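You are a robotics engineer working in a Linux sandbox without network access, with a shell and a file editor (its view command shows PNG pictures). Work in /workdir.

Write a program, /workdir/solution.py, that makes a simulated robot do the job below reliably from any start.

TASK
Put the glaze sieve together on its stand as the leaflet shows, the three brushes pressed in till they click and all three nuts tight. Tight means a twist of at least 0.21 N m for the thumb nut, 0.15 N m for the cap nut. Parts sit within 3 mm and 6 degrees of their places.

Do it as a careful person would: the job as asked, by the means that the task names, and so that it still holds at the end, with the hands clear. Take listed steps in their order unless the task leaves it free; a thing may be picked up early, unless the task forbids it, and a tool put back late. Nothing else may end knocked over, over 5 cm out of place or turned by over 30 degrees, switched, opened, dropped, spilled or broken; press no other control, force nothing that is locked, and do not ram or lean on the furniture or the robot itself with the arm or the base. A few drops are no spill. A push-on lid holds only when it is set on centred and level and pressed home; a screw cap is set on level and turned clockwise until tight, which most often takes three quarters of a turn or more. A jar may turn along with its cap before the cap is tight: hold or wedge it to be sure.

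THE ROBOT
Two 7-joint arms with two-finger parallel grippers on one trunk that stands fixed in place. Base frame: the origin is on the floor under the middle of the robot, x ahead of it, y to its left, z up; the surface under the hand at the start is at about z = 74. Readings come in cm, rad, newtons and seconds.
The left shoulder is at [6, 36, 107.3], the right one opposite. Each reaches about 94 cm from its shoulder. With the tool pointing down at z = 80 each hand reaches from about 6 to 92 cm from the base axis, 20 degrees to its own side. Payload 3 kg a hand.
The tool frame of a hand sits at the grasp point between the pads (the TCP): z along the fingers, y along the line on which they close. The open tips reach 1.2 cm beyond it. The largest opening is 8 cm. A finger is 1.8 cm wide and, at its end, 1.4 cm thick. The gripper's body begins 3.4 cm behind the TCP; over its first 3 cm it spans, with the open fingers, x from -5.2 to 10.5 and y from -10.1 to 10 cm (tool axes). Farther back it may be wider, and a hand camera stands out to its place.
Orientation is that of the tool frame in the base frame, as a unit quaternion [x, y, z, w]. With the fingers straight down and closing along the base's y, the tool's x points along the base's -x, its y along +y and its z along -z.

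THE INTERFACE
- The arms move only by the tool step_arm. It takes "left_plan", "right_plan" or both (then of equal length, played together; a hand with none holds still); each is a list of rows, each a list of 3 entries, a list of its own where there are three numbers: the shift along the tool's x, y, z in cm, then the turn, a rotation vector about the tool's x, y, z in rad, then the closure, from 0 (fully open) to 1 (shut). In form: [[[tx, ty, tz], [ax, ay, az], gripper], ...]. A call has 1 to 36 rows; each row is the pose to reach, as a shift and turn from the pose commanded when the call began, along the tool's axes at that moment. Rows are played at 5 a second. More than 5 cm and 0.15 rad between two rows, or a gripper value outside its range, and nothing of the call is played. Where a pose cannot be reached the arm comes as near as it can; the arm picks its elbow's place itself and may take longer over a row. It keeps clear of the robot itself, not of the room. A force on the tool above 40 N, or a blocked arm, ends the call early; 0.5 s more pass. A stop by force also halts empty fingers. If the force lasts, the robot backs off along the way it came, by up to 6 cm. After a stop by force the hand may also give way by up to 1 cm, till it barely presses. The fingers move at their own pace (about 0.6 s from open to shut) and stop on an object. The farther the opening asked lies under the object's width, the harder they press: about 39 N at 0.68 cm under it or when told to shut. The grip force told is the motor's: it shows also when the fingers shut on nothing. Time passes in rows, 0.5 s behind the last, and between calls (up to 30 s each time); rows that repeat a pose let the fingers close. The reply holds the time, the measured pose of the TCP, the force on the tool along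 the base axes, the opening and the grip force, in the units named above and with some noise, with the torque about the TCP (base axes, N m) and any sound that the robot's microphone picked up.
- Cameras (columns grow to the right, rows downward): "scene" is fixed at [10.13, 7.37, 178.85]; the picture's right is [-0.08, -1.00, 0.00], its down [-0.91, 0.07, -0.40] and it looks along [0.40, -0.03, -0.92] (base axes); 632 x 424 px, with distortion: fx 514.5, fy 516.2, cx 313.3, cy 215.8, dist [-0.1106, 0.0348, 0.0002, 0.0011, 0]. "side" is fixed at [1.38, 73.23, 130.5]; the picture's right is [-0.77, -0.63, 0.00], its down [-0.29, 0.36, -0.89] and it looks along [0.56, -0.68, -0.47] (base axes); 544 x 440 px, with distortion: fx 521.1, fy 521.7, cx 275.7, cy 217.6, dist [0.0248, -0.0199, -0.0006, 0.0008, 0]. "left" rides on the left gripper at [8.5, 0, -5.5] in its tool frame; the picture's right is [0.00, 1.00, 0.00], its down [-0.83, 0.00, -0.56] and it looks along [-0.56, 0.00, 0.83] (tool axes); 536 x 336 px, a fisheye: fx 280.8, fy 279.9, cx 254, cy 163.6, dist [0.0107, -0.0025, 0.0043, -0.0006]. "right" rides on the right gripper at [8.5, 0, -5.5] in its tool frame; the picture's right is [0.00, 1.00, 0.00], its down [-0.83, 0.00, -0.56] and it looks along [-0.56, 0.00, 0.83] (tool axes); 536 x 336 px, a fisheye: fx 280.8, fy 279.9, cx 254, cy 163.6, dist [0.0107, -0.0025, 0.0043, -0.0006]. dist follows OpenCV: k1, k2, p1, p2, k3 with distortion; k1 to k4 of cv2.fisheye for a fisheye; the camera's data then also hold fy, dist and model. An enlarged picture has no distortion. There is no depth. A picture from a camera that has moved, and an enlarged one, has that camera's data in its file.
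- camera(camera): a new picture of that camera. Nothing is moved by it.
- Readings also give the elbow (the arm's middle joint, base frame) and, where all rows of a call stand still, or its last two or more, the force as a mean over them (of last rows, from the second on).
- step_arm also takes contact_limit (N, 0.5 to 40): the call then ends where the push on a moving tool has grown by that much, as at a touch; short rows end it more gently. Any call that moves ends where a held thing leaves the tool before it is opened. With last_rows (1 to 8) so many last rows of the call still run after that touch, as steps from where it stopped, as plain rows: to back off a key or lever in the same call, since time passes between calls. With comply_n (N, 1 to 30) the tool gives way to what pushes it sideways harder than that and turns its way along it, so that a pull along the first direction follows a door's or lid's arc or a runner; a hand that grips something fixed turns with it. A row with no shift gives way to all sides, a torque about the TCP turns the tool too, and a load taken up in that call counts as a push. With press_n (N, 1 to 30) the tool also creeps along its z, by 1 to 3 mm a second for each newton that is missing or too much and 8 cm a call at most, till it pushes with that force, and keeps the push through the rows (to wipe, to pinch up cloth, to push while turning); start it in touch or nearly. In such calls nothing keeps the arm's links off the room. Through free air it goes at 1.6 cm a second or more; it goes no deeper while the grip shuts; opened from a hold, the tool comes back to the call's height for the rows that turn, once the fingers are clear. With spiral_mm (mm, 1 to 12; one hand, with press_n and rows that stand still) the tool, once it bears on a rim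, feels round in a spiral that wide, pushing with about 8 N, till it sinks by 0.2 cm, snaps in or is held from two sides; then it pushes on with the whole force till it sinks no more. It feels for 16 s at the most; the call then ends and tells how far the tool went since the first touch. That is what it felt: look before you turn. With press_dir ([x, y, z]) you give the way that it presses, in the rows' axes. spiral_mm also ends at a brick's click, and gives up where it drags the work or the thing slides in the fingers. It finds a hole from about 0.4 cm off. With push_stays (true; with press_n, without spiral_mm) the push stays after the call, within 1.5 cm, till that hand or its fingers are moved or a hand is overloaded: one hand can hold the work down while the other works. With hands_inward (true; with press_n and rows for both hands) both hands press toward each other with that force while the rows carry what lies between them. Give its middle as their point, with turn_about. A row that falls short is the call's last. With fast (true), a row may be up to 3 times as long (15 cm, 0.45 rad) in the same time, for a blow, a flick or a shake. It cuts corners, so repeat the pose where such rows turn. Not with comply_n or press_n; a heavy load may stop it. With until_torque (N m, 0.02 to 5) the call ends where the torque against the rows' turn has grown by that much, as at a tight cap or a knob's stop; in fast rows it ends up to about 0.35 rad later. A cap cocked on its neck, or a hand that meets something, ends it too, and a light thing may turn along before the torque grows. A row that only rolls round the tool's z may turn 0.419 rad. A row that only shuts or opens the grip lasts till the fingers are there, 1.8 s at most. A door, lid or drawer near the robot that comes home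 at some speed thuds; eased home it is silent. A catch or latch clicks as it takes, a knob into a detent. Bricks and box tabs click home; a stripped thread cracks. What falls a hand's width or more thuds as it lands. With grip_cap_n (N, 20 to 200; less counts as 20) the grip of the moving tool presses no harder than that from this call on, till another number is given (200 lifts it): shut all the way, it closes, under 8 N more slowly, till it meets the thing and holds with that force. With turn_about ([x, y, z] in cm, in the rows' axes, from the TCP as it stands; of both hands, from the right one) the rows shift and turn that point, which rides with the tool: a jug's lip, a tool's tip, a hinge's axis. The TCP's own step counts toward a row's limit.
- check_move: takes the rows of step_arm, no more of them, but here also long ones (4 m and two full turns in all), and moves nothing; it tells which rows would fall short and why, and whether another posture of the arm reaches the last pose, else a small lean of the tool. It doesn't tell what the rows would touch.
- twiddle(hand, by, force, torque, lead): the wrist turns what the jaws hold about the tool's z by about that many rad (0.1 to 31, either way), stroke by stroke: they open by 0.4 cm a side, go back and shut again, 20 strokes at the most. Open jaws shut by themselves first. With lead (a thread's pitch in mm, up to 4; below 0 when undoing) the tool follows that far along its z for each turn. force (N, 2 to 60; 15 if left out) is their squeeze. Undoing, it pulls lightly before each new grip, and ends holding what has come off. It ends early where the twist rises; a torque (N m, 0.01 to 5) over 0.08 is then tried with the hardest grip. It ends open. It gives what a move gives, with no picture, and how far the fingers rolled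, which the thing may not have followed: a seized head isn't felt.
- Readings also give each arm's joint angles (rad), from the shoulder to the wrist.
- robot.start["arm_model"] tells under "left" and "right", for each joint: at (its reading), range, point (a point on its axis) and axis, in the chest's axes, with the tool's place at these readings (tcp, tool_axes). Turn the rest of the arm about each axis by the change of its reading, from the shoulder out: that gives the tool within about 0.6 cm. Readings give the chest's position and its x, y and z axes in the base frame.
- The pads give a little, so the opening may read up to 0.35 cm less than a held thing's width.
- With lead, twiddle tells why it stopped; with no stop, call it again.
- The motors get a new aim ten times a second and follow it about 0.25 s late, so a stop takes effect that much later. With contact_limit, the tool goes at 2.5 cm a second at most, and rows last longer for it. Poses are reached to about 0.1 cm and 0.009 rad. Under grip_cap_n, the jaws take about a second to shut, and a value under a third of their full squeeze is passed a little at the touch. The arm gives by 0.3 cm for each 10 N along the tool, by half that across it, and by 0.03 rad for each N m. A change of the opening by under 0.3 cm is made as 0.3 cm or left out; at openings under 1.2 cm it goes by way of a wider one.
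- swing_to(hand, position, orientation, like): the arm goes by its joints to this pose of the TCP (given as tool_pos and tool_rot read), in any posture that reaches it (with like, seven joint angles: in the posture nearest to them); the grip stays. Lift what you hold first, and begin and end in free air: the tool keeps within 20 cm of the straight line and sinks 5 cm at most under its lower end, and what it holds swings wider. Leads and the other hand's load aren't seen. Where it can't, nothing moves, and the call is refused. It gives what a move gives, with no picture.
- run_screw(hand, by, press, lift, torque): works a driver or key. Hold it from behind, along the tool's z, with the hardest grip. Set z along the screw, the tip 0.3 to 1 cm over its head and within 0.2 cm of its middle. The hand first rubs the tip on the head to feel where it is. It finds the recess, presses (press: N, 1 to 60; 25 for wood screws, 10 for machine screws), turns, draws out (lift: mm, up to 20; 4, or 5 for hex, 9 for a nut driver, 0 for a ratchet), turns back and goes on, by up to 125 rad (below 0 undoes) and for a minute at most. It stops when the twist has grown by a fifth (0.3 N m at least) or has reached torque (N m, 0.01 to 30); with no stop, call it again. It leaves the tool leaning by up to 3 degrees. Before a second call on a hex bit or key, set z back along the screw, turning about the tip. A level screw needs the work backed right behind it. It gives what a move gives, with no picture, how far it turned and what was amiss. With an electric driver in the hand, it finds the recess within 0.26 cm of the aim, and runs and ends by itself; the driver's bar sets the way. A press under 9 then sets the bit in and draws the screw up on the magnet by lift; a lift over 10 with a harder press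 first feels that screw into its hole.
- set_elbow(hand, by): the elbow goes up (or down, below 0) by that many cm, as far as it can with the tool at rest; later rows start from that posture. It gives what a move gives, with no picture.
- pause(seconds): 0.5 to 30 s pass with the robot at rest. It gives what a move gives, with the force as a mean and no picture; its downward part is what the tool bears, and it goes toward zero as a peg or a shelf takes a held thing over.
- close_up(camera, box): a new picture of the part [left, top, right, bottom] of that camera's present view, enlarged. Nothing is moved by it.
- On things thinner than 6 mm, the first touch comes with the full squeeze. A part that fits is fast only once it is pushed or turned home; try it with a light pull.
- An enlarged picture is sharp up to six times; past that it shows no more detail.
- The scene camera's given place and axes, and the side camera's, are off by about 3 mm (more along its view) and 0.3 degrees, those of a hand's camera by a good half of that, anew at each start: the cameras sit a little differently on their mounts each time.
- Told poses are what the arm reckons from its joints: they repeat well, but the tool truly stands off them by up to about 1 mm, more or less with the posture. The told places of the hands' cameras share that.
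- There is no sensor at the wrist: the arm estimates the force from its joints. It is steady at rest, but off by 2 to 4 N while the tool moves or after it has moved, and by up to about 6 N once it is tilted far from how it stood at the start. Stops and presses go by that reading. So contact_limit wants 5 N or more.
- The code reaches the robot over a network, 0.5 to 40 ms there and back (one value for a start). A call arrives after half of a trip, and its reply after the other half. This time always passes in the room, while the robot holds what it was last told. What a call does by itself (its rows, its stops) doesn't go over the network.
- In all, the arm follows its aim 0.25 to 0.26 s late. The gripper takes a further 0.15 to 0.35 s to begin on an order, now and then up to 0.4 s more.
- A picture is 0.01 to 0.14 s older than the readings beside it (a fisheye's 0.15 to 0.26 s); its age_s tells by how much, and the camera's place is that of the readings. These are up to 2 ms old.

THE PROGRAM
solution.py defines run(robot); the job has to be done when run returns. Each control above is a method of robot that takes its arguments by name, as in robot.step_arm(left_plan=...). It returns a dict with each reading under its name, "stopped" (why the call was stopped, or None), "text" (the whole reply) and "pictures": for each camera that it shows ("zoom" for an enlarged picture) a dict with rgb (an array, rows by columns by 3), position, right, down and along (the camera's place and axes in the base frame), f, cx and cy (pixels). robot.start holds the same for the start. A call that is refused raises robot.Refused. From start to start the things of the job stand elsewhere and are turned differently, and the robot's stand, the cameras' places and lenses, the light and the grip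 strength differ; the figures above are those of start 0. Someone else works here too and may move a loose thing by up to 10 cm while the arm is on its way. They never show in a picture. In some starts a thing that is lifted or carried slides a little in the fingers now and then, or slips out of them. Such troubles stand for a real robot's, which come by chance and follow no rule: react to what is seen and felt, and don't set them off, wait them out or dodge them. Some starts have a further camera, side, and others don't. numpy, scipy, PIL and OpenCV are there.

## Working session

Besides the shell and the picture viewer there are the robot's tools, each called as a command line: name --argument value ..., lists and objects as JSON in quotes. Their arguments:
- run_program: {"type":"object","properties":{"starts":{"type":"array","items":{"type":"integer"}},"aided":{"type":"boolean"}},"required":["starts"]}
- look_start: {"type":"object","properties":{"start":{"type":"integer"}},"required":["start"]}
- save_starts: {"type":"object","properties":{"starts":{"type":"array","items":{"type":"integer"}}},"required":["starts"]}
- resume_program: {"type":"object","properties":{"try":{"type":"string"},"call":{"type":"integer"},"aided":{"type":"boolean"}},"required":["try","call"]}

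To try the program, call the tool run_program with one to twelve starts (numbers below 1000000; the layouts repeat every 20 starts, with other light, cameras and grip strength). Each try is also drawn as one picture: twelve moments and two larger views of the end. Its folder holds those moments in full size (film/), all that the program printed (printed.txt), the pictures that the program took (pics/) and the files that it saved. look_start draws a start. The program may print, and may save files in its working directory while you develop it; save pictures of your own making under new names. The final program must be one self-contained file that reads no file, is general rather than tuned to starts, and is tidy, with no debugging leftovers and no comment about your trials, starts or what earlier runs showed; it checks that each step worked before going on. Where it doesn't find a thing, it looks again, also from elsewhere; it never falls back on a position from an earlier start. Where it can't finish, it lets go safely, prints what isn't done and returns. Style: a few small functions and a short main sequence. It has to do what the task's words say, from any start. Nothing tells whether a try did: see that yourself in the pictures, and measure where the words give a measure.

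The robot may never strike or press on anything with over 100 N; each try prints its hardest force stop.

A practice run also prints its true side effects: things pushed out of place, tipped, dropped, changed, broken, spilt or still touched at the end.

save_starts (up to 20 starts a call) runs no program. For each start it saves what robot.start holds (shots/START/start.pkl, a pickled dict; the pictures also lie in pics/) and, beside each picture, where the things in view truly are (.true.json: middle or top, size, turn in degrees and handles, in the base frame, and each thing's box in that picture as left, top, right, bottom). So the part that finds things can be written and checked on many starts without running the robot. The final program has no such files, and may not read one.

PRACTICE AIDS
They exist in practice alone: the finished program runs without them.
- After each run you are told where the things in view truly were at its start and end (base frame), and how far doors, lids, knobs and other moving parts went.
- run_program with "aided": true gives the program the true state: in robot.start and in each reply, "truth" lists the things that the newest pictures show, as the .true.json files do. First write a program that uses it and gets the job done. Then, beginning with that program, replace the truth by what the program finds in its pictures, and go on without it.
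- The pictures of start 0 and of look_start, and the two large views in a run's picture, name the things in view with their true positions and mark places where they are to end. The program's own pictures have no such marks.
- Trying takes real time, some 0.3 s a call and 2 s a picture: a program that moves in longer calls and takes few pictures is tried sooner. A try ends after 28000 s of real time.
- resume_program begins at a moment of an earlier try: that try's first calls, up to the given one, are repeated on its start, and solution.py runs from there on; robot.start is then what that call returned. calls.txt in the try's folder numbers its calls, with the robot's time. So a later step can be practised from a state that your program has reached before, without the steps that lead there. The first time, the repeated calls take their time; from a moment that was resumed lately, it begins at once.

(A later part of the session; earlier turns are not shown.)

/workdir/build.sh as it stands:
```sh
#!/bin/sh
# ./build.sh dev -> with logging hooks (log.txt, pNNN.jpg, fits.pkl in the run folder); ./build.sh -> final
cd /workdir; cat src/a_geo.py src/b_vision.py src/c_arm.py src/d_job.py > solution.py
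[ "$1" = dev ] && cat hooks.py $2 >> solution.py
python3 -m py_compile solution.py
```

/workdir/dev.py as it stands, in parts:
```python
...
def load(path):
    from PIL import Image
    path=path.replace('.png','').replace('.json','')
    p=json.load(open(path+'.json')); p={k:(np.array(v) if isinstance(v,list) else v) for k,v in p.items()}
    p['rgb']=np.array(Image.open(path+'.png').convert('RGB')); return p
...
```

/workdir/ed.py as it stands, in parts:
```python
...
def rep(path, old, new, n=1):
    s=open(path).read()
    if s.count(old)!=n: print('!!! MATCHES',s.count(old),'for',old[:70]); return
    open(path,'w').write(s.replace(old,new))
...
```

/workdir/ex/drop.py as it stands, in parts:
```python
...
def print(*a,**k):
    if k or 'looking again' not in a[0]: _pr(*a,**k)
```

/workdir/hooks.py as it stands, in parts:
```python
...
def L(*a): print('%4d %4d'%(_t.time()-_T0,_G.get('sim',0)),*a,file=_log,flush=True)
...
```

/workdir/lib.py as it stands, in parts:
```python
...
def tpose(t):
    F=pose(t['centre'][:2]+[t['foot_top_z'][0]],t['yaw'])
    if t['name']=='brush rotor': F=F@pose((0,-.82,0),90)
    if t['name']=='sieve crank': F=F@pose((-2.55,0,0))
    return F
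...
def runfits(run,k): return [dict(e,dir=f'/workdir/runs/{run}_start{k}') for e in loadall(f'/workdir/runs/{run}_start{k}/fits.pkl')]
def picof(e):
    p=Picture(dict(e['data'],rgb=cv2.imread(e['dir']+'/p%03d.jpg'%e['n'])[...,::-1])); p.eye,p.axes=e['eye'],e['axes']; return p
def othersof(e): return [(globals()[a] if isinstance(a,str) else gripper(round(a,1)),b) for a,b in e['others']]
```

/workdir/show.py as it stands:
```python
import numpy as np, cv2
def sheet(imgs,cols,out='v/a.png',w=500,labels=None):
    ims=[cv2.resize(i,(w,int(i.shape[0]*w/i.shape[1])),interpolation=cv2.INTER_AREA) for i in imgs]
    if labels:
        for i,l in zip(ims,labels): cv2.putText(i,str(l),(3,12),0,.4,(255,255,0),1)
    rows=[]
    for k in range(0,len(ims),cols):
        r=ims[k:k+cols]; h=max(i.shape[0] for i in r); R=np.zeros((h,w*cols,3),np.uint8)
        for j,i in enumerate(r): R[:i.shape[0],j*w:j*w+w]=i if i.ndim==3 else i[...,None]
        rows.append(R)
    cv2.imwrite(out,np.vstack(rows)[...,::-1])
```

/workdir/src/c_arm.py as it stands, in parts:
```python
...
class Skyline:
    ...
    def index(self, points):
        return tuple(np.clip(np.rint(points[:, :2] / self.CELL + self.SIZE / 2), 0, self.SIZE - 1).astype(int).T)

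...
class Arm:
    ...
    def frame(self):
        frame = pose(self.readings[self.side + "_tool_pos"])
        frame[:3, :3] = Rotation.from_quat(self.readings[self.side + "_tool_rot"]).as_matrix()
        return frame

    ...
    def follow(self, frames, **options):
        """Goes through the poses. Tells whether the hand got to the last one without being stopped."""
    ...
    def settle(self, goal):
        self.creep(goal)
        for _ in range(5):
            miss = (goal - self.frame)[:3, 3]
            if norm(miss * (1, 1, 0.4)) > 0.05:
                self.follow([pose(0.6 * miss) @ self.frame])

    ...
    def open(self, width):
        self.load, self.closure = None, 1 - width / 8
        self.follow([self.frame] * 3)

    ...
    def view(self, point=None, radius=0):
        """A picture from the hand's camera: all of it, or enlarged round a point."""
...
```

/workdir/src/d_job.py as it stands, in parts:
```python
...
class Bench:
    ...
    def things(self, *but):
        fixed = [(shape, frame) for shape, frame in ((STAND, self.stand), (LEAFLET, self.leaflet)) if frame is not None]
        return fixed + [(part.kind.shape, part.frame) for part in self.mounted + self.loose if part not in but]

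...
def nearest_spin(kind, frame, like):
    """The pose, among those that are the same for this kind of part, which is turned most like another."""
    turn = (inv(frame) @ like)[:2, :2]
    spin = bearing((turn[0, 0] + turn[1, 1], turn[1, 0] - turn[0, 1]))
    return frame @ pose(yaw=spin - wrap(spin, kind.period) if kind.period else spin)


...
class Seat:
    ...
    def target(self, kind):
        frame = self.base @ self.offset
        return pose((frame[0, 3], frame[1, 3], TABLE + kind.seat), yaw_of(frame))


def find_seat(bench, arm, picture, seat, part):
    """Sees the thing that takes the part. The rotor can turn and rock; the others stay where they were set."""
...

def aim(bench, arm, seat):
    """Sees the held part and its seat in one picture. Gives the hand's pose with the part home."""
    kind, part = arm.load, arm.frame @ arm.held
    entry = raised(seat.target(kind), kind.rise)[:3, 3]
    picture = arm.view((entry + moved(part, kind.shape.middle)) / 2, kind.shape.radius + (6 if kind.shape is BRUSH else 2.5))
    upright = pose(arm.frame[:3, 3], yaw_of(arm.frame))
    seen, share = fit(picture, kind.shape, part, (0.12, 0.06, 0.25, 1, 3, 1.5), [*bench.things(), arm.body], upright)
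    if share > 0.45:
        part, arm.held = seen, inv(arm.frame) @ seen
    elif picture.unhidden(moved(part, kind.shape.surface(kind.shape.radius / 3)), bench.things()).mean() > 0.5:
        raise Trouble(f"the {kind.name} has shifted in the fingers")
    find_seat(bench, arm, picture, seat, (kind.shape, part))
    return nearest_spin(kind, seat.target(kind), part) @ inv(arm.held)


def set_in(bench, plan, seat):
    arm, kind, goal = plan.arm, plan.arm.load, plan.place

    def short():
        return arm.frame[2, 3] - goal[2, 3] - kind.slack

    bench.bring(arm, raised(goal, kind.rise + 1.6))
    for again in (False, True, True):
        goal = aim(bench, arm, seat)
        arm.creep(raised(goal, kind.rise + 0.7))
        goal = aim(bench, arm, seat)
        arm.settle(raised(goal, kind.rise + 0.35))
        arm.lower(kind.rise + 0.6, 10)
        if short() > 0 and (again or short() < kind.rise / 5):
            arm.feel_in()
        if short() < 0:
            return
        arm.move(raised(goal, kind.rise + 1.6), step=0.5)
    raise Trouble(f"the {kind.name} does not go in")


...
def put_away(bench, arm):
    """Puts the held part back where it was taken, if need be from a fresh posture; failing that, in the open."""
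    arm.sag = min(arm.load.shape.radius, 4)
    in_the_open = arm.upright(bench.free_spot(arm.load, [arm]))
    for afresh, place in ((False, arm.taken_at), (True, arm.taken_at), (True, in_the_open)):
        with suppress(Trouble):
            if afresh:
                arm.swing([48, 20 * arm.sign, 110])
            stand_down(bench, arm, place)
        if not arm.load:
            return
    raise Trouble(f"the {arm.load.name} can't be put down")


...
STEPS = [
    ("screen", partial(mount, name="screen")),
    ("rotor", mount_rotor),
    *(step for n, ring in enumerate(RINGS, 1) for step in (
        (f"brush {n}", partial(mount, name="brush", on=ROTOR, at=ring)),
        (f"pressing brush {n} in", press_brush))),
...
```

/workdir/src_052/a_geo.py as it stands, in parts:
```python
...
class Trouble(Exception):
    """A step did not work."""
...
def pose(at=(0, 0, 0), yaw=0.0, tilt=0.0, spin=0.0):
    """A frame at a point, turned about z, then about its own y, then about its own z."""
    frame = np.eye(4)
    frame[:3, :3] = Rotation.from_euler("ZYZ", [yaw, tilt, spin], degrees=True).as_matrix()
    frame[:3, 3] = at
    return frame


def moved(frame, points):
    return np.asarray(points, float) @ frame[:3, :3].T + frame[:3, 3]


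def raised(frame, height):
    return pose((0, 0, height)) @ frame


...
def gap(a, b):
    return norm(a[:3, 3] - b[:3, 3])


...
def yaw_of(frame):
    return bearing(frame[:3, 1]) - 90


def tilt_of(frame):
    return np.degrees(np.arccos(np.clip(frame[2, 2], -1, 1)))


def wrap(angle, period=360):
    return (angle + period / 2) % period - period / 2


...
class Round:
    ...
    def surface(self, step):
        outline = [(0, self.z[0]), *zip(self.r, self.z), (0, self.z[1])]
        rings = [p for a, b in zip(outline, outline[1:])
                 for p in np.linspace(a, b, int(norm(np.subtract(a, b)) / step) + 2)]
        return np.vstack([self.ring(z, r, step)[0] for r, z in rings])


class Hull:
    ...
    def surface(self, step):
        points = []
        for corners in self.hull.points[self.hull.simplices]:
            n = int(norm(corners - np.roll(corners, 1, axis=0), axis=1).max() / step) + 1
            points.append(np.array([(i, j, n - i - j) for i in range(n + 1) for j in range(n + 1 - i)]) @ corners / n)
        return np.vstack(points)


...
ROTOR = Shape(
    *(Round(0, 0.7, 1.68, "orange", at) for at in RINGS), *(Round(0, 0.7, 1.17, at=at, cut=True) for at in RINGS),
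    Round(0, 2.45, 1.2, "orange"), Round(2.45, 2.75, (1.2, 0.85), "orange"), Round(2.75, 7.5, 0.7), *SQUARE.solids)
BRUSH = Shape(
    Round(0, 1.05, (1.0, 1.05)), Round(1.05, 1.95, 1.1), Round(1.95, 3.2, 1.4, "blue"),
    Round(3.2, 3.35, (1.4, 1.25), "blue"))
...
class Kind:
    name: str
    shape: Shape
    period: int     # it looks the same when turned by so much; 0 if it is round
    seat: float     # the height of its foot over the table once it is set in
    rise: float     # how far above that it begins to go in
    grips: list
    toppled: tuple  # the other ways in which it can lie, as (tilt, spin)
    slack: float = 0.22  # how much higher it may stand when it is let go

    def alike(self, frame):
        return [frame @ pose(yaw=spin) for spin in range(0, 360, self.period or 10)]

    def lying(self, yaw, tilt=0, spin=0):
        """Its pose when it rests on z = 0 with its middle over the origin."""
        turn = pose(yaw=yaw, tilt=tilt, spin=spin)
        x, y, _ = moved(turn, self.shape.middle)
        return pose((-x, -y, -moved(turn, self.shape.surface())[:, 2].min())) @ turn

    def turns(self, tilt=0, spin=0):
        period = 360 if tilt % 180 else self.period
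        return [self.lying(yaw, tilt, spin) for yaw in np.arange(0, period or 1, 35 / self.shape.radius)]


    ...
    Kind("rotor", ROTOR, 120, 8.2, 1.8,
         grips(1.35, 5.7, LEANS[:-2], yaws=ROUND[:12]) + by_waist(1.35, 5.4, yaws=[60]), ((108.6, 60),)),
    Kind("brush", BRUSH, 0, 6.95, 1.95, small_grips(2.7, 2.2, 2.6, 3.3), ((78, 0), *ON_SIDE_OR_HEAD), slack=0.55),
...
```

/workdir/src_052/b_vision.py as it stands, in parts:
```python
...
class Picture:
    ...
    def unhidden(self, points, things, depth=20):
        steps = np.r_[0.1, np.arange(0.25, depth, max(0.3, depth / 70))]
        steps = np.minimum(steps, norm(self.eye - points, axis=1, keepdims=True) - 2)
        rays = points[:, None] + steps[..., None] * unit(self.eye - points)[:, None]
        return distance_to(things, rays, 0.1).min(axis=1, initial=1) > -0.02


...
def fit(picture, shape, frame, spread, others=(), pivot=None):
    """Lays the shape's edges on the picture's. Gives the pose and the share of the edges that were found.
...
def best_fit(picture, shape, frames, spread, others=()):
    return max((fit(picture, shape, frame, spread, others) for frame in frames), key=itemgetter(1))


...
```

run_program --starts '[903,907,904,925]' --aided true

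```text
start 903: the program ran to its end; ended at 1816 s after 1215 calls; force stops 0; side effects: none; picture: runs/057_start903/film.png
truly, at the start (base frame, cm): mesh screen middle [47.4, 21.7, 75.8], turned 177.0 degrees; brush rotor middle [35.3, -29.8, 78.9], turned -66.0 degrees; sieve hopper middle [64.8, 14.8, 77.0], turned -106.0 degrees; sieve bridge middle [49.6, -39.6, 74.6], turned -92.0 degrees; brass bush middle [41.5, -41.8, 75.1], turned 61.0 degrees; sieve crank middle [62.7, -19.7, 76.3], turned 52.0 degrees; sieve brush middle [41.9, -3.9, 75.7], turned 15.0 degrees; sieve brush middle [37.0, -8.4, 75.7], turned 79.0 degrees; sieve brush middle [58.7, -32.1, 75.7], turned -149.0 degrees; thumb nut middle [67.0, -10.0, 74.7], turned 107.0 degrees; thumb nut middle [43.2, 4.7, 74.7], turned 90.0 degrees; cap nut middle [31.8, -0.1, 74.9], turned -104.0 degrees; leaflet middle [84.6, -10.3, 87.3], turned -95.0 degrees; catch bowl middle [52.6, -5.3, 76.3], turned -6.0 degrees
truly, at the end (base frame, cm): mesh screen middle [52.7, -5.3, 82.2], turned 173.0 degrees; brush rotor middle [50.8, -7.7, 86.9], turned -36.0 degrees; sieve hopper middle [64.8, 14.8, 77.0], turned -106.0 degrees; sieve bridge middle [49.6, -39.6, 74.6], turned -92.0 degrees; brass bush middle [41.5, -41.8, 75.1], turned 61.0 degrees; sieve crank middle [62.7, -19.7, 76.3], turned 52.0 degrees; sieve brush middle [41.9, -3.9, 75.7], turned 15.0 degrees; sieve brush middle [37.0, -8.4, 75.7], turned 79.0 degrees; sieve brush middle [58.7, -32.1, 75.7], turned -149.0 degrees; thumb nut middle [67.0, -10.0, 74.7], turned 107.0 degrees; thumb nut middle [43.2, 4.7, 74.7], turned 90.0 degrees; cap nut middle [31.8, -0.1, 74.9], turned -104.0 degrees
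Mishap: the rotor slipped out of the fingers.
Mishap: the rotor has shifted in the fingers.
Mishap: the right hand was held up on its way.
Mishap: the rotor has shifted in the fingers.
Mishap: the rotor is nowhere to be seen.
Mishap: the rotor is nowhere to be seen.
Mishap: the rotor is nowhere to be seen.
Stopped: this step keeps going wrong. Not done: rotor.
real 2150 s

start 907: the program ran to its end; ended at 464 s after 306 calls; force stops 0; side effects: none; picture: runs/057_start907/film.png
truly, at the start (base frame, cm): mesh screen middle [38.6, 37.7, 75.8], turned 13.0 degrees; brush rotor middle [43.6, -11.4, 78.9], turned -125.0 degrees; sieve hopper middle [56.8, 35.4, 77.0], turned -95.0 degrees; sieve bridge middle [53.6, -14.3, 74.6], turned -96.0 degrees; brass bush middle [39.2, -25.9, 75.1], turned -158.0 degrees; sieve crank middle [68.8, -19.2, 76.3], turned -177.0 degrees; sieve brush middle [30.6, -25.4, 75.7], turned 155.0 degrees; sieve brush middle [42.1, 2.2, 75.7], turned 151.0 degrees; sieve brush middle [69.0, -11.9, 75.7], turned -54.0 degrees; thumb nut middle [61.5, -2.0, 74.7], turned 43.0 degrees; thumb nut middle [60.5, 5.2, 74.7], turned 128.0 degrees; cap nut middle [65.1, 22.6, 74.9], turned -103.0 degrees; leaflet middle [78.1, 14.9, 87.3], turned -90.0 degrees; catch bowl middle [50.7, 12.3, 76.3], turned -1.0 degrees
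truly, at the end (base frame, cm): mesh screen middle [50.6, 12.3, 82.2], turned -6.0 degrees; brush rotor middle [51.1, 11.6, 87.1], turned -151.0 degrees; sieve hopper middle [56.8, 35.4, 77.0], turned -95.0 degrees; sieve bridge middle [53.6, -14.3, 74.6], turned -96.0 degrees; brass bush middle [39.2, -25.9, 75.1], turned -158.0 degrees; sieve crank middle [68.8, -19.2, 76.3], turned -177.0 degrees; sieve brush middle [30.6, -25.4, 75.7], turned 155.0 degrees; sieve brush middle [42.1, 2.2, 75.7], turned 151.0 degrees; sieve brush middle [69.0, -11.9, 75.7], turned -54.0 degrees; thumb nut middle [61.5, -2.0, 74.7], turned 43.0 degrees; thumb nut middle [41.9, -19.8, 74.7], turned -162.0 degrees; cap nut middle [34.4, 5.9, 74.9], turned 157.0 degrees
Mishap: the right hand was held up on its way.
Mishap: the rotor slipped out of the fingers.
The sieve is together.
real 545 s

start 904: the program ran to its end; ended at 415 s after 288 calls; force stops 0; side effects: none; picture: runs/057_start904/film.png
truly, at the start (base frame, cm): mesh screen middle [63.2, 14.9, 75.8], turned 180.0 degrees; brush rotor middle [61.3, -38.4, 78.9], turned -45.0 degrees; sieve hopper middle [79.4, 4.9, 77.0], turned -104.0 degrees; sieve bridge middle [73.9, -40.4, 74.6], turned -87.0 degrees; brass bush middle [45.7, -51.1, 75.1], turned 153.0 degrees; sieve crank middle [46.7, -5.9, 76.3], turned -96.0 degrees; sieve brush middle [45.2, -22.5, 75.7], turned 6.0 degrees; sieve brush middle [53.1, -21.2, 75.7], turned 98.0 degrees; sieve brush middle [79.1, -23.8, 75.7], turned 178.0 degrees; thumb nut middle [74.0, -22.1, 74.7], turned -140.0 degrees; thumb nut middle [81.6, -8.0, 74.7], turned -87.0 degrees; cap nut middle [49.0, 12.1, 74.9], turned -9.0 degrees
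truly, at the end (base frame, cm): mesh screen middle [63.7, -13.3, 82.2], turned -172.0 degrees; brush rotor middle [62.9, -13.1, 87.1], turned 77.0 degrees; sieve hopper middle [79.4, 4.9, 77.0], turned -104.0 degrees; sieve bridge middle [73.9, -40.4, 74.6], turned -87.0 degrees; brass bush middle [45.7, -51.1, 75.1], turned 153.0 degrees; sieve crank middle [46.7, -5.9, 76.3], turned -96.0 degrees; sieve brush middle [45.2, -22.5, 75.7], turned 6.0 degrees; sieve brush middle [53.1, -21.2, 75.7], turned 98.0 degrees; sieve brush middle [79.1, -23.8, 75.7], turned 178.0 degrees; thumb nut middle [74.0, -22.1, 74.7], turned -140.0 degrees; thumb nut middle [54.9, 4.5, 74.7], turned -137.0 degrees; cap nut middle [49.0, 12.1, 74.9], turned -9.0 degrees
Mishap: the rotor has shifted in the fingers.
Mishap: the rotor has shifted in the fingers.
The sieve is together.
real 496 s

start 925: the program ran to its end; ended at 438 s after 307 calls; force stops 0; side effects: none; picture: runs/057_start925/film.png
truly, at the start (base frame, cm): mesh screen middle [51.7, 46.2, 75.8], turned -114.0 degrees; brush rotor middle [55.0, -12.0, 78.9], turned -59.0 degrees; sieve hopper middle [72.7, 34.9, 77.0], turned 111.0 degrees; sieve bridge middle [70.8, -29.8, 74.6], turned 143.0 degrees; brass bush middle [54.2, -22.2, 75.1], turned 115.0 degrees; sieve crank middle [78.2, 10.4, 76.3], turned 97.0 degrees; sieve brush middle [58.6, -2.2, 75.7], turned -8.0 degrees; sieve brush middle [48.2, 8.5, 75.7], turned -162.0 degrees; sieve brush middle [76.4, 1.7, 75.7], turned 42.0 degrees; thumb nut middle [53.6, 24.4, 74.7], turned -163.0 degrees; thumb nut middle [48.0, 25.4, 74.7], turned 31.0 degrees; cap nut middle [82.3, -8.3, 74.9], turned -55.0 degrees; catch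 bowl middle [66.7, 12.1, 76.3], turned 2.0 degrees
truly, at the end (base frame, cm): mesh screen middle [66.7, 12.1, 82.2], turned -139.0 degrees; brush rotor middle [67.1, 12.8, 87.1], turned -28.0 degrees; sieve hopper middle [72.7, 34.9, 77.0], turned 111.0 degrees; sieve bridge middle [70.8, -29.8, 74.6], turned 143.0 degrees; brass bush middle [54.2, -22.2, 75.1], turned 115.0 degrees; sieve crank middle [48.2, 16.9, 76.3], turned 40.0 degrees; sieve brush middle [58.6, -2.2, 75.7], turned -8.0 degrees; sieve brush middle [48.2, 8.5, 75.7], turned -162.0 degrees; sieve brush middle [51.2, 1.5, 75.7], turned 158.0 degrees; thumb nut middle [53.6, 24.4, 74.7], turned -163.0 degrees; thumb nut middle [48.0, 25.4, 74.7], turned 31.0 degrees; cap nut middle [82.3, -8.3, 74.9], turned -55.0 degrees
Mishap: the rotor has shifted in the fingers.
Mishap: the rotor has shifted in the fingers.
The sieve is together.
real 529 s
```

```bash
cd /workdir && ./build.sh && W=210 ./lg 057 903 "MOUNT rotor" 200 | grep -v "elbow" | head -70; echo; W=210 ./lg 057 907 "SLID" 200 | grep -v elbow | head -30
```

```text
 156 111 === MOUNT rotor call 93
 168 125 in_reach plan_to_seat 150 rotor 1.5 right [ 34. -30. 81. 34. 0. -10.] [ 53. -5. 89. 64. 0. -10.]
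 176 138 recognise p049 rotor r2 0.72 [ 34.49 -30.14 74. ] y24.4 t0.0
 176 138 look_at ok 0.10
 181 148 SLID 2.2 0.88
 182 150 pick_up ok
 186 154 step_arm 117 right {} [37.84, -25.52, 84.19] F [-0.6, -0.5, 2.0] w 0.0 ['row 5 (right hand): the held thing left the tool; the commanded pose is now the measured one']
 186 154 set_in TROUBLE the rotor slipped out of the fingers
 190 165 free_hands ok
 256 165 in_reach plan_to_seat 150 rotor 1.6 right [ 36. -29. 81. 37. 0. -10.] [ 53. -5. 89. 54. -0. -10.]
 265 211 recognise p083 rotor r2 0.72 [ 35.65 -28.47 74. ] y37.1 t0.0
 265 211 look_at ok 0.09
 269 220 SLID 3.1 0.48
 270 221 pick_up ok
 281 232 fit aim p084 ROTOR 0.32 [52.69 -5.2 85.55] y53.8 t0.9 d [ 0.09 0.04 -0.13] ERR [0.03 0.02 3.01] y-37 t1
 281 232 aim TROUBLE the rotor has shifted in the fingers
 281 232 set_in TROUBLE the rotor has shifted in the fingers
 294 248 step_arm 184 right {'cl': 7} [35.6, -28.49, 84.18] F [-1.4, -0.3, 2.1] w 0.48 ["row 35 (right hand): CONTACT
 298 253 recognise p085 rotor r2 0.75 [ 35.66 -28.48 74. ] y31.7 t0.0
 298 253 look_at ok 3.27
 298 253 stand_down ok
 302 261 free_hands ok
 383 261 in_reach plan_to_seat 150 rotor 1.9 right [ 36. -29. 81. -8. 0. -10.] [ 53. -5. 89. 134. 0. -10.]
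 394 310 recognise p119 rotor r2 0.71 [ 35.66 -28.45 74. ] y31.7 t0.0
 394 310 look_at ok 0.14
 402 323 pick_up ok
 403 324 step_arm 245 right {} [35.7, -28.38, 81.53] F [-0.5, 0.3, 1.5] w 1.36 ['right hand out of reach: row 1 (row 1: joint 4 at its end ; short by 0.5 cm and 0.0 rad)']
 403 324 set_in TROUBLE the right hand was held up on its way
 422 343 step_arm 252 right {'cl': 7} [35.83, -28.4, 80.99] F [-0.8, -0.8, 0.1] w 1.36 ["row 36 (right hand): CONTACT
 424 346 step_arm 254 right {} [35.71, -28.45, 82.06] F [-1.6, -0.8, 0.7] w 2.75 ['right hand out of reach: row 2 (row 2: joint 4 at its end ; short by 0.4 cm and 0.0 rad)']
 432 348 recognise p120 rotor r2 0.70 [ 35.69 -28.43 74. ] y31.9 t0.0
 432 348 look_at ok 0.09
 432 348 stand_down ok
 442 363 free_hands ok
1024 833 in_reach plan_to_seat 150 rotor 2.0 right [ 36. -29. 81. 52. 0. 20.] [53. -5. 89. 74. 0. 20.]
1030 848 recognise p297 rotor r2 0.73 [ 35.76 -28.52 74. ] y32.1 t0.0
1030 848 look_at ok 0.04
1034 854 pick_up ok
1046 864 fit aim p298 ROTOR 0.38 [52.62 -5.52 85.93] y52.3 t1.4 d [-0.02 -0.2 0.1 ] ERR [ 0.01 -0.35 3.67] y-31 t2
1046 864 aim TROUBLE the rotor has shifted in the fingers
1046 864 set_in TROUBLE the rotor has shifted in the fingers
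1050 867 step_arm 659 right {} [49.49, -9.72, 103.93] F [-0.5, 0.4, 1.2] w 0.0 ['row 5 (right hand): the held thing left the tool; the commanded pose is now the measured one']
1050 867 stand_down TROUBLE the rotor slipped out of the fingers
1054 874 free_hands ok
1303 1107 free_hands ok
1893 1583 free_hands ok
2150 1816 free_hands ok

 238 235 SLID 2.2 1.25
 239 236 pick_up ok
 247 244 step_arm 165 right {'cl': 12} [50.56, 12.43, 94.04] F [1.2, -0.9, 1.3] w 0.5 ["row 3 (right hand): CONTACT
 247 244 set_in TROUBLE the right hand was held up on its way
 259 258 step_arm 169 right {'cl': 7} [42.92, -11.04, 83.95] F [0.7, -0.1, 1.7] w 0.5 ["row 30 (right hand): CONTACT
 264 262 recognise p051 rotor r2 0.71 [ 42.92 -11.05 74. ] y81.4 t0.0
 264 262 look_at ok 3.09
 264 262 stand_down ok
 268 270 free_hands ok
 343 270 in_reach plan_to_seat 150 rotor 1.0 right [ 43. -11. 81. 131. 0. -0.] [ 51. 12. 89. 109. 0. 0.]
 351 314 recognise p000 rotor r2 0.00 [ 42.68 -10.97 74. ] y81.4 t0.0
 389 316 recognise p083 rotor r11 0.71 [33.62 -9.54 74. ] y75.6 t0.0
 389 316 look_at ok 9.52
 389 316 pick_up ok
 402 316 in_reach plan_to_seat 150 rotor 0.7 right [ 34. -10. 81. 96. 0. 0.] [51. 12. 89. 79. 0. 0.]
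 409 353 recognise p084 rotor r2 0.72 [33.59 -9.58 74. ] y75.4 t0.0
 409 353 look_at ok 0.08
 416 366 SLID 3.1 0.48
 418 367 pick_up ok
 420 369 step_arm 239 right {} [37.92, -3.99, 87.47] F [1.9, -2.1, 0.8] w 0.0 ['row 7 (right hand): the held thing left the tool; the commanded pose is now the measured one']
 420 369 set_in TROUBLE the rotor slipped out of the fingers
 425 379 free_hands ok
 503 379 in_reach plan_to_seat 150 rotor 1.0 right [ 37. -3. 81. 103. 0. 0.] [51. 12. 89. 89. 0. 0.]
 511 425 recognise p116 rotor r2 0.69 [37.57 -3.18 74. ] y72.9 t0.0
 511 425 look_at ok 0.24
 514 432 pick_up ok
 525 441 fit aim p117 ROTOR 0.74 [50.61 12.4 85.64] y58.2 t0.6 d [ 0.05 0.02 -0.01] ERR [0.14 1.36 0. ] y-152 t0
 525 441 fit find_seat p117 SCREEN 0.76 [50.68 12.27 80.42] y-20.5 t0.0 d [ 0.15 -0.09 0.02] ERR [ 0.08 -0.03 0.02] y-6 t0
 525 441 aim goal [50.68 12.25 89.08 89.5 0.08 0.23] held [-0.04 -0.01 6.88]
 528 443 fit aim p118 ROTOR 0.74 [50.66 12.3 84.69] y59.0 t0.3 d [0.01 0.03 0.02] ERR [0.08 1.39 0.05] y-151 t0
```

View /workdir/runs/057_start903/film.png

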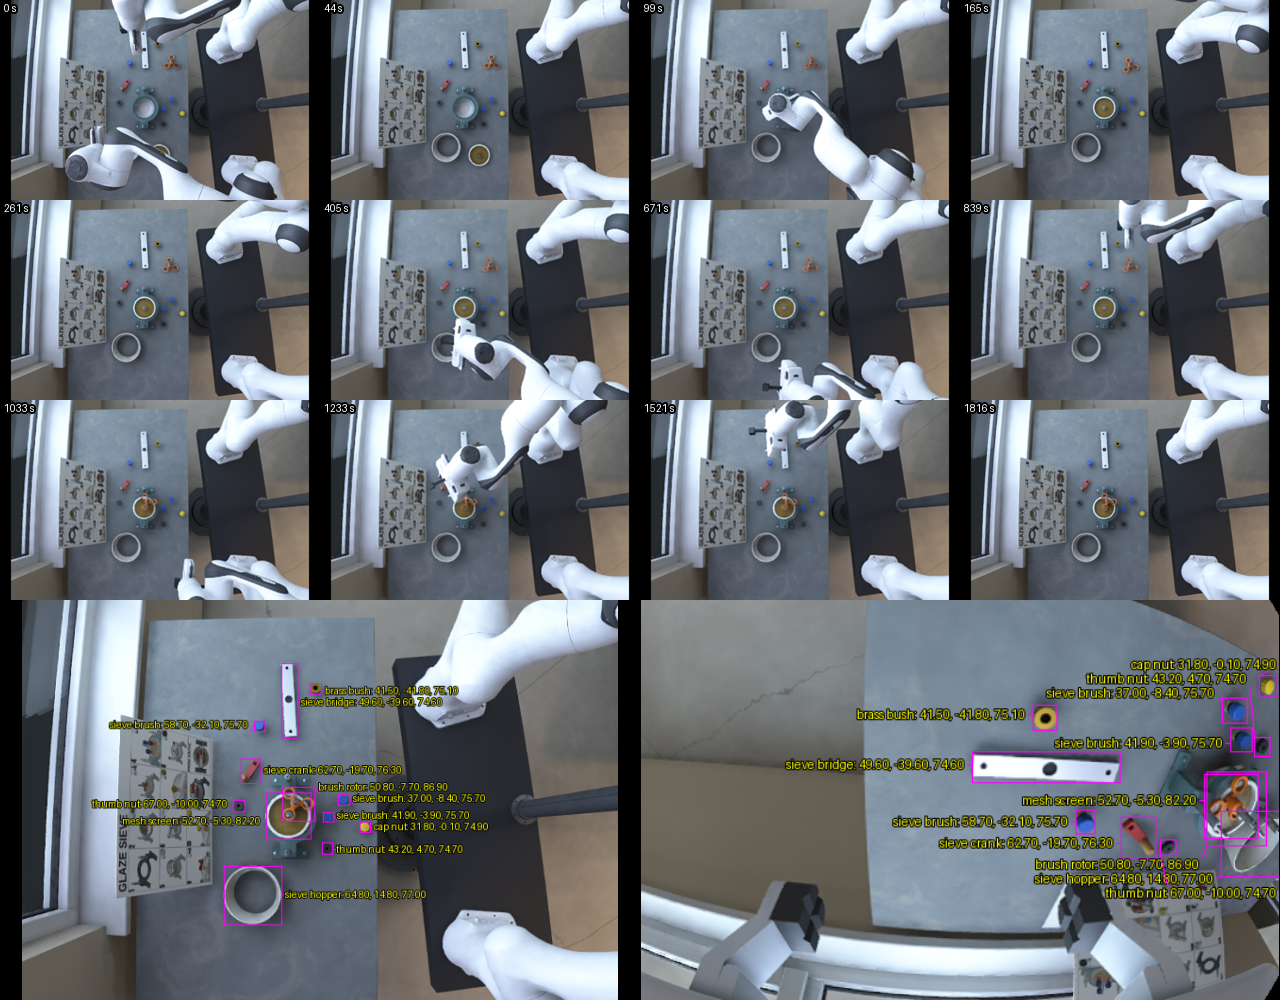

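```bash
cd /workdir && cat > t71.py <<'EOF'
from lib import *
for run,k in (('057',903),('057',904),('057',925),('041',507),('051',819)):
    for e in runfits(run,k):
        if e['who']=='aim' and e['share']<0.45:
            p,sh,part,oth=picof(e),globals()[e['shape']],e['frame'],othersof(e); t=time.time()
            slide=4 if sh is ROTOR else 1.6
            G=[raised(part,-d)@pose(yaw=s) for d in np.arange(0.7,slide,0.7) for s in range(-40,41,20)]
            R=sorted((fit(p,sh,g,(0.15,0.15,0.35,2,2,10),oth) for g in G),key=lambda r:-r[1])
            tr=[t_ for t_ in e['truth'] or [] if 'rotor' in t_['name']]
            print(run,k,e['n'],'%.2f'%e['share'],[('%.2f'%s,F[:3,3],round(wrap(yaw_of(F))),round(tilt_of(F))) for F,s in R[:2]],'others',[round(float(s),2) for F,s in R if gap(F,R[0][0])>.4][:2],tr and (tr[0]['foot_top_z'],tr[0]['yaw']+90,tpose(tr[0])[:2,3]),'%.0fs'%(time.time()-t))
EOF
OMP_NUM_THREADS=1 python3 t71.py
```

```text
057 903 84 0.32 [('0.80', array([52.57, -5.35, 82.54]), 53, 1), ('0.80', array([52.57, -5.35, 82.53]), 53, 1)] others [0.53, 0.49] ([82.5, 92.4], 53.0, array([52.61, -5.25])) 6s
057 903 298 0.38 [('0.75', array([52.63, -5.37, 82.22]), 59, 2), ('0.75', array([52.63, -5.37, 82.22]), 59, 2)] others [0.48, 0.47] ([82.1, 92.1], 59.0, array([52.68, -5.1 ])) 6s
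057 904 50 0.35 [('0.68', array([ 63.87, -13.41,  83.38]), 58, 1), ('0.68', array([ 63.87, -13.41,  83.39]), 58, 1)] others [0.45, 0.43] ([83.4, 93.2], 58.0, array([ 63.87, -13.4 ])) 6s
057 904 85 0.29 [('0.69', array([ 63.81, -13.44,  82.48]), 47, 1), ('0.69', array([ 63.81, -13.44,  82.49]), 47, 1)] others [0.42, 0.42] ([82.5, 92.3], 47.0, array([ 63.74, -13.4 ])) 6s
057 925 52 0.33 [('0.75', array([66.85, 12.14, 83.38]), 62, 0), ('0.75', array([66.86, 12.14, 83.37]), 62, 1)] others [0.46, 0.46] ([83.5, 93.2], 62.0, array([66.82, 12.08])) 6s
057 925 86 0.26 [('0.74', array([66.7 , 12.07, 82.36]), 63, 0), ('0.73', array([66.7 , 12.08, 82.36]), 63, 0)] others [0.51, 0.5] ([82.4, 92.2], 63.0, array([66.63, 12.07])) 6s
041 507 51 0.39 [('0.70', array([50.71, 12.33, 84.03]), 65, 0), ('0.70', array([50.7 , 12.33, 84.05]), 65, 0)] others [0.45, 0.45] [] 6s
051 819 63 0.45 [('0.55', array([57.15,  2.68, 82.81]), 138, 3), ('0.53', array([57.07,  2.49, 82.7 ]), 96, 2)] others [0.5] [] 1s
051 819 94 0.44 [('0.51', array([56.84,  2.5 , 82.41]), -3, 2), ('0.50', array([56.85,  2.5 , 82.4 ]), 57, 2)] others [0.48, 0.47] [] 1s
```

```bash
cd /workdir && cat > /tmp/e3.py <<'EOF'
from ed import *
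s=open('src/d_job.py').read()
a=s.index('def aim(bench'); b=s.index('def set_in(')
s=s[:a]+'''def find_load(bench, arm, picture):
    """Sees the held part, which may have slid down in the fingers. Where it is hidden, it counts as unmoved."""
    kind, part, others = arm.load, arm.frame @ arm.held, [*bench.things(), arm.body]
    upright = pose(arm.frame[:3, 3], yaw_of(arm.frame))
    seen, share = fit(picture, kind.shape, part, (0.12, 0.06, 0.25, 1, 3, 1.5), others, upright)
    if share > 0.45:
        return seen
    if picture.unhidden(moved(part, kind.shape.surface(kind.shape.radius / 3)), bench.things()).mean() < 0.5:
        return part
    slid = [raised(part, -drop) @ pose(yaw=spin) for drop in np.arange(0.7, kind.slide, 0.7) for spin in range(-40, 41, 20)]
    seen, share = best_fit(picture, kind.shape, slid, (0.15, 0.15, 0.35, 2, 2, 10), others)
    if share < 0.6:
        raise Trouble(f"the {kind.name} has shifted in the fingers")
    return seen


def aim(bench, arm, seat):
    """Sees the held part and its seat in one picture. Gives the hand's pose with the part home."""
    kind = arm.load
    entry, middle = raised(seat.target(kind), kind.rise)[:3, 3], moved(arm.frame @ arm.held, kind.shape.middle)
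    picture = arm.view((entry + middle) / 2, kind.shape.radius + (6 if kind.shape is BRUSH else 2.5))
    part = find_load(bench, arm, picture)
    arm.held = inv(arm.frame) @ part
    find_seat(bench, arm, picture, seat, (kind.shape, part))
    return nearest_spin(kind, seat.target(kind), part) @ inv(arm.held)


'''+s[b:]
open('src/d_job.py','w').write(s)
rep(D,"kind.rise + 1.6","kind.rise + kind.slide",2)
rep(D,"    arm.sag = min(arm.load.shape.radius, 4)\n","    arm.sag = arm.load.slide\n",1)
rep(A,"    slack: float = 0.22  # how much higher it may stand when it is let go\n","    slack: float = 0.22  # how much higher it may stand when it is let go\n    slide: float = 1.6   # how far it can slide down in the fingers and still be held\n",1)
rep(A,"yaws=[60]), ((108.6, 60),)),","yaws=[60]), ((108.6, 60),), slide=4),",1)
EOF
PYTHONPATH=. python3 /tmp/e3.py && cat > ex/slid.py <<'EOF'

del STEPS[4:]
_S=[[1.2,2.0,3.1][_os.getpid()%3]]
_gr=Arm.grasp
def _grasp(s,kind,part,width):
    if kind.name=='rotor' and _S:
        _S.pop(0); d=[1.2,2.0,3.1][int(abs(part[1,3]))%3]; s.settle(raised(s.frame,d)); s.closure=1; s.follow([s.frame]*4); L('SLID',d,s.width)
        return _gr(s,kind,raised(part,d),s.width)
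    return _gr(s,kind,part,width)
Arm.grasp=_grasp
EOF
./build.sh dev ex/slid.py
```

```text
(no output)
```

run_program --starts '[903,907,904,925,916,939]' --aided true

```text
start 903: the program ran to its end; ended at 261 s after 183 calls; force stops 0; side effects: none; picture: runs/058_start903/film.png
truly, at the start (base frame, cm): mesh screen middle [47.4, 21.7, 75.8], turned 177.0 degrees; brush rotor middle [35.3, -29.8, 78.9], turned -66.0 degrees; sieve hopper middle [64.8, 14.8, 77.0], turned -106.0 degrees; sieve bridge middle [49.6, -39.6, 74.6], turned -92.0 degrees; brass bush middle [41.5, -41.8, 75.1], turned 61.0 degrees; sieve crank middle [62.7, -19.7, 76.3], turned 52.0 degrees; sieve brush middle [41.9, -3.9, 75.7], turned 15.0 degrees; sieve brush middle [37.0, -8.4, 75.7], turned 79.0 degrees; sieve brush middle [58.7, -32.1, 75.7], turned -149.0 degrees; thumb nut middle [67.0, -10.0, 74.7], turned 107.0 degrees; thumb nut middle [43.2, 4.7, 74.7], turned 90.0 degrees; cap nut middle [31.8, -0.1, 74.9], turned -104.0 degrees; leaflet middle [84.6, -10.3, 87.3], turned -95.0 degrees; catch bowl middle [52.6, -5.3, 76.3], turned -6.0 degrees
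truly, at the end (base frame, cm): mesh screen middle [52.5, -5.4, 82.2], turned 171.0 degrees; brush rotor middle [53.0, -4.8, 87.1], turned -36.0 degrees; sieve hopper middle [64.8, 14.8, 77.0], turned -106.0 degrees; sieve bridge middle [49.6, -39.6, 74.6], turned -92.0 degrees; brass bush middle [41.5, -41.8, 75.1], turned 61.0 degrees; sieve crank middle [62.7, -19.7, 76.3], turned 52.0 degrees; sieve brush middle [54.4, -2.8, 82.6], turned -61.0 degrees; sieve brush middle [37.0, -8.4, 75.7], turned 79.0 degrees; sieve brush middle [58.7, -32.1, 75.7], turned -149.0 degrees; thumb nut middle [67.0, -10.0, 74.7], turned 107.0 degrees; thumb nut middle [43.2, 4.7, 74.7], turned 90.0 degrees; cap nut middle [31.8, -0.1, 74.9], turned -104.0 degrees
The sieve is together.
real 294 s

start 907: the program ran to its end; ended at 354 s after 225 calls; force stops 0; side effects: none; picture: runs/058_start907/film.png
truly, at the start (base frame, cm): mesh screen middle [38.6, 37.7, 75.8], turned 13.0 degrees; brush rotor middle [43.6, -11.4, 78.9], turned -125.0 degrees; sieve hopper middle [56.8, 35.4, 77.0], turned -95.0 degrees; sieve bridge middle [53.6, -14.3, 74.6], turned -96.0 degrees; brass bush middle [39.2, -25.9, 75.1], turned -158.0 degrees; sieve crank middle [68.8, -19.2, 76.3], turned -177.0 degrees; sieve brush middle [30.6, -25.4, 75.7], turned 155.0 degrees; sieve brush middle [42.1, 2.2, 75.7], turned 151.0 degrees; sieve brush middle [69.0, -11.9, 75.7], turned -54.0 degrees; thumb nut middle [61.5, -2.0, 74.7], turned 43.0 degrees; thumb nut middle [60.5, 5.2, 74.7], turned 128.0 degrees; cap nut middle [65.1, 22.6, 74.9], turned -103.0 degrees; leaflet middle [78.1, 14.9, 87.3], turned -90.0 degrees; catch bowl middle [50.7, 12.3, 76.3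], turned -1.0 degrees
truly, at the end (base frame, cm): mesh screen middle [50.7, 12.4, 82.2], turned -18.0 degrees; brush rotor middle [51.0, 11.6, 87.1], turned -152.0 degrees; sieve hopper middle [56.8, 35.4, 77.0], turned -95.0 degrees; sieve bridge middle [53.6, -14.3, 74.6], turned -96.0 degrees; brass bush middle [39.2, -25.9, 75.1], turned -158.0 degrees; sieve crank middle [68.8, -19.2, 76.3], turned -177.0 degrees; sieve brush middle [30.6, -25.4, 75.7], turned 155.0 degrees; sieve brush middle [52.4, 15.2, 82.6], turned -19.0 degrees; sieve brush middle [69.0, -11.9, 75.7], turned -54.0 degrees; thumb nut middle [61.5, -2.0, 74.7], turned 43.0 degrees; thumb nut middle [41.9, -19.7, 74.7], turned -162.0 degrees; cap nut middle [34.5, 5.9, 74.9], turned 158.0 degrees
The sieve is together.
real 349 s

start 904: the program ran to its end; ended at 303 s after 199 calls; force stops 0; side effects: none; picture: runs/058_start904/film.png
truly, at the start (base frame, cm): mesh screen middle [63.2, 14.9, 75.8], turned 180.0 degrees; brush rotor middle [61.3, -38.4, 78.9], turned -45.0 degrees; sieve hopper middle [79.4, 4.9, 77.0], turned -104.0 degrees; sieve bridge middle [73.9, -40.4, 74.6], turned -87.0 degrees; brass bush middle [45.7, -51.1, 75.1], turned 153.0 degrees; sieve crank middle [46.7, -5.9, 76.3], turned -96.0 degrees; sieve brush middle [45.2, -22.5, 75.7], turned 6.0 degrees; sieve brush middle [53.1, -21.2, 75.7], turned 98.0 degrees; sieve brush middle [79.1, -23.8, 75.7], turned 178.0 degrees; thumb nut middle [74.0, -22.1, 74.7], turned -140.0 degrees; thumb nut middle [81.6, -8.0, 74.7], turned -87.0 degrees; cap nut middle [49.0, 12.1, 74.9], turned -9.0 degrees
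truly, at the end (base frame, cm): mesh screen middle [63.7, -13.4, 82.2], turned -172.0 degrees; brush rotor middle [64.2, -12.9, 87.1], turned -43.0 degrees; sieve hopper middle [79.4, 4.9, 77.0], turned -104.0 degrees; sieve bridge middle [73.9, -40.4, 74.6], turned -87.0 degrees; brass bush middle [45.7, -51.1, 75.1], turned 153.0 degrees; sieve crank middle [46.7, -5.9, 76.3], turned -96.0 degrees; sieve brush middle [45.2, -22.5, 75.7], turned 6.0 degrees; sieve brush middle [65.9, -11.0, 82.6], turned 136.0 degrees; sieve brush middle [79.1, -23.8, 75.7], turned 178.0 degrees; thumb nut middle [74.0, -22.1, 74.7], turned -140.0 degrees; thumb nut middle [54.9, 4.5, 74.7], turned -137.0 degrees; cap nut middle [49.0, 12.1, 74.9], turned -9.0 degrees
The sieve is together.
real 324 s

start 925: the program ran to its end; ended at 360 s after 257 calls; force stops 0; side effects: none; picture: runs/058_start925/film.png
truly, at the start (base frame, cm): mesh screen middle [51.7, 46.2, 75.8], turned -114.0 degrees; brush rotor middle [55.0, -12.0, 78.9], turned -59.0 degrees; sieve hopper middle [72.7, 34.9, 77.0], turned 111.0 degrees; sieve bridge middle [70.8, -29.8, 74.6], turned 143.0 degrees; brass bush middle [54.2, -22.2, 75.1], turned 115.0 degrees; sieve crank middle [78.2, 10.4, 76.3], turned 97.0 degrees; sieve brush middle [58.6, -2.2, 75.7], turned -8.0 degrees; sieve brush middle [48.2, 8.5, 75.7], turned -162.0 degrees; sieve brush middle [76.4, 1.7, 75.7], turned 42.0 degrees; thumb nut middle [53.6, 24.4, 74.7], turned -163.0 degrees; thumb nut middle [48.0, 25.4, 74.7], turned 31.0 degrees; cap nut middle [82.3, -8.3, 74.9], turned -55.0 degrees; catch bowl middle [66.7, 12.1, 76.3], turned 2.0 degrees
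truly, at the end (base frame, cm): mesh screen middle [66.7, 12.1, 82.2], turned -140.0 degrees; brush rotor middle [67.1, 12.8, 87.1], turned -29.0 degrees; sieve hopper middle [72.7, 34.9, 77.0], turned 111.0 degrees; sieve bridge middle [70.8, -29.8, 74.6], turned 143.0 degrees; brass bush middle [54.2, -22.2, 75.1], turned 115.0 degrees; sieve crank middle [48.0, 17.0, 76.3], turned 40.0 degrees; sieve brush middle [68.3, 14.9, 82.6], turned 179.0 degrees; sieve brush middle [48.2, 8.5, 75.7], turned -162.0 degrees; sieve brush middle [51.1, 1.5, 75.7], turned 161.0 degrees; thumb nut middle [53.6, 24.4, 74.7], turned -163.0 degrees; thumb nut middle [50.2, 32.7, 74.7], turned 29.0 degrees; cap nut middle [82.3, -8.3, 74.9], turned -55.0 degrees
Mishap: the rotor slipped out of the fingers.
The sieve is together.
real 418 s

start 916: the program ran to its end; ended at 254 s after 182 calls; force stops 0; side effects: none; picture: runs/058_start916/film.png
truly, at the start (base frame, cm): mesh screen middle [36.8, 13.1, 75.8], turned 1.0 degrees; brush rotor middle [33.0, -23.1, 78.9], turned 126.0 degrees; sieve hopper middle [57.1, 23.2, 77.0], turned 9.0 degrees; sieve bridge middle [67.4, -14.8, 74.6], turned 86.0 degrees; brass bush middle [56.1, -24.9, 75.1], turned -145.0 degrees; sieve crank middle [63.0, -33.8, 76.3], turned 60.0 degrees; sieve brush middle [57.4, -18.4, 75.7], turned -10.0 degrees; sieve brush middle [43.9, -41.6, 75.7], turned -79.0 degrees; sieve brush middle [43.0, -25.5, 75.7], turned 127.0 degrees; thumb nut middle [67.6, 3.3, 74.7], turned 141.0 degrees; thumb nut middle [32.0, 2.7, 74.7], turned -166.0 degrees; cap nut middle [48.6, -19.9, 74.9], turned -1.0 degrees; catch bowl middle [51.3, -3.1, 76.3], turned -6.0 degrees
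truly, at the end (base frame, cm): mesh screen middle [51.4, -3.1, 82.2], turned 15.0 degrees; brush rotor middle [51.8, -3.8, 87.1], turned -155.0 degrees; sieve hopper middle [57.1, 23.2, 77.0], turned 9.0 degrees; sieve bridge middle [67.4, -14.8, 74.6], turned 86.0 degrees; brass bush middle [56.1, -24.9, 75.1], turned -145.0 degrees; sieve crank middle [63.0, -33.8, 76.3], turned 60.0 degrees; sieve brush middle [48.2, -2.8, 82.6], turned 54.0 degrees; sieve brush middle [43.9, -41.6, 75.7], turned -79.0 degrees; sieve brush middle [43.0, -25.5, 75.7], turned 127.0 degrees; thumb nut middle [67.6, 3.3, 74.7], turned 141.0 degrees; thumb nut middle [32.0, 2.7, 74.7], turned -166.0 degrees; cap nut middle [48.6, -19.9, 74.9], turned -1.0 degrees
The sieve is together.
real 292 s

start 939: the program ran to its end; ended at 285 s after 171 calls; force stops 0; side effects: none; picture: runs/058_start939/film.png
truly, at the start (base frame, cm): mesh screen middle [45.5, 38.0, 75.8], turned -159.0 degrees; brush rotor middle [42.6, -32.4, 78.9], turned 173.0 degrees; sieve hopper middle [64.6, 28.4, 77.0], turned 66.0 degrees; sieve bridge middle [56.2, -34.8, 74.6], turned 87.0 degrees; brass bush middle [48.7, -14.2, 75.1], turned -137.0 degrees; sieve crank middle [43.8, -1.5, 76.3], turned 107.0 degrees; sieve brush middle [54.2, -8.3, 75.7], turned -50.0 degrees; sieve brush middle [79.7, -19.2, 75.7], turned -26.0 degrees; sieve brush middle [46.1, -24.2, 75.7], turned 86.0 degrees; thumb nut middle [42.2, -10.5, 74.7], turned -172.0 degrees; thumb nut middle [38.0, 9.9, 74.7], turned -161.0 degrees; cap nut middle [35.6, -10.5, 74.9], turned -138.0 degrees; leaflet middle [87.7, 8.2, 87.3], turned -98.0 degrees; catch bowl middle [55.4, 5.3, 76.3],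 turned -4.0 degrees
truly, at the end (base frame, cm): mesh screen middle [55.4, 5.2, 82.2], turned 177.0 degrees; brush rotor middle [55.7, 4.5, 87.1], turned -153.0 degrees; sieve hopper middle [64.6, 28.4, 77.0], turned 66.0 degrees; sieve bridge middle [56.2, -34.8, 74.6], turned 87.0 degrees; brass bush middle [48.7, -14.2, 75.1], turned -137.0 degrees; sieve crank middle [43.8, -1.5, 76.3], turned 107.0 degrees; sieve brush middle [54.2, -8.3, 75.7], turned -50.0 degrees; sieve brush middle [79.7, -19.2, 75.7], turned -26.0 degrees; sieve brush middle [57.2, 8.0, 82.6], turned 103.0 degrees; thumb nut middle [42.2, -10.5, 74.7], turned -172.0 degrees; thumb nut middle [38.0, 9.9, 74.7], turned -161.0 degrees; cap nut middle [35.6, -10.5, 74.9], turned -138.0 degrees
The sieve is together.
real 333 s
```

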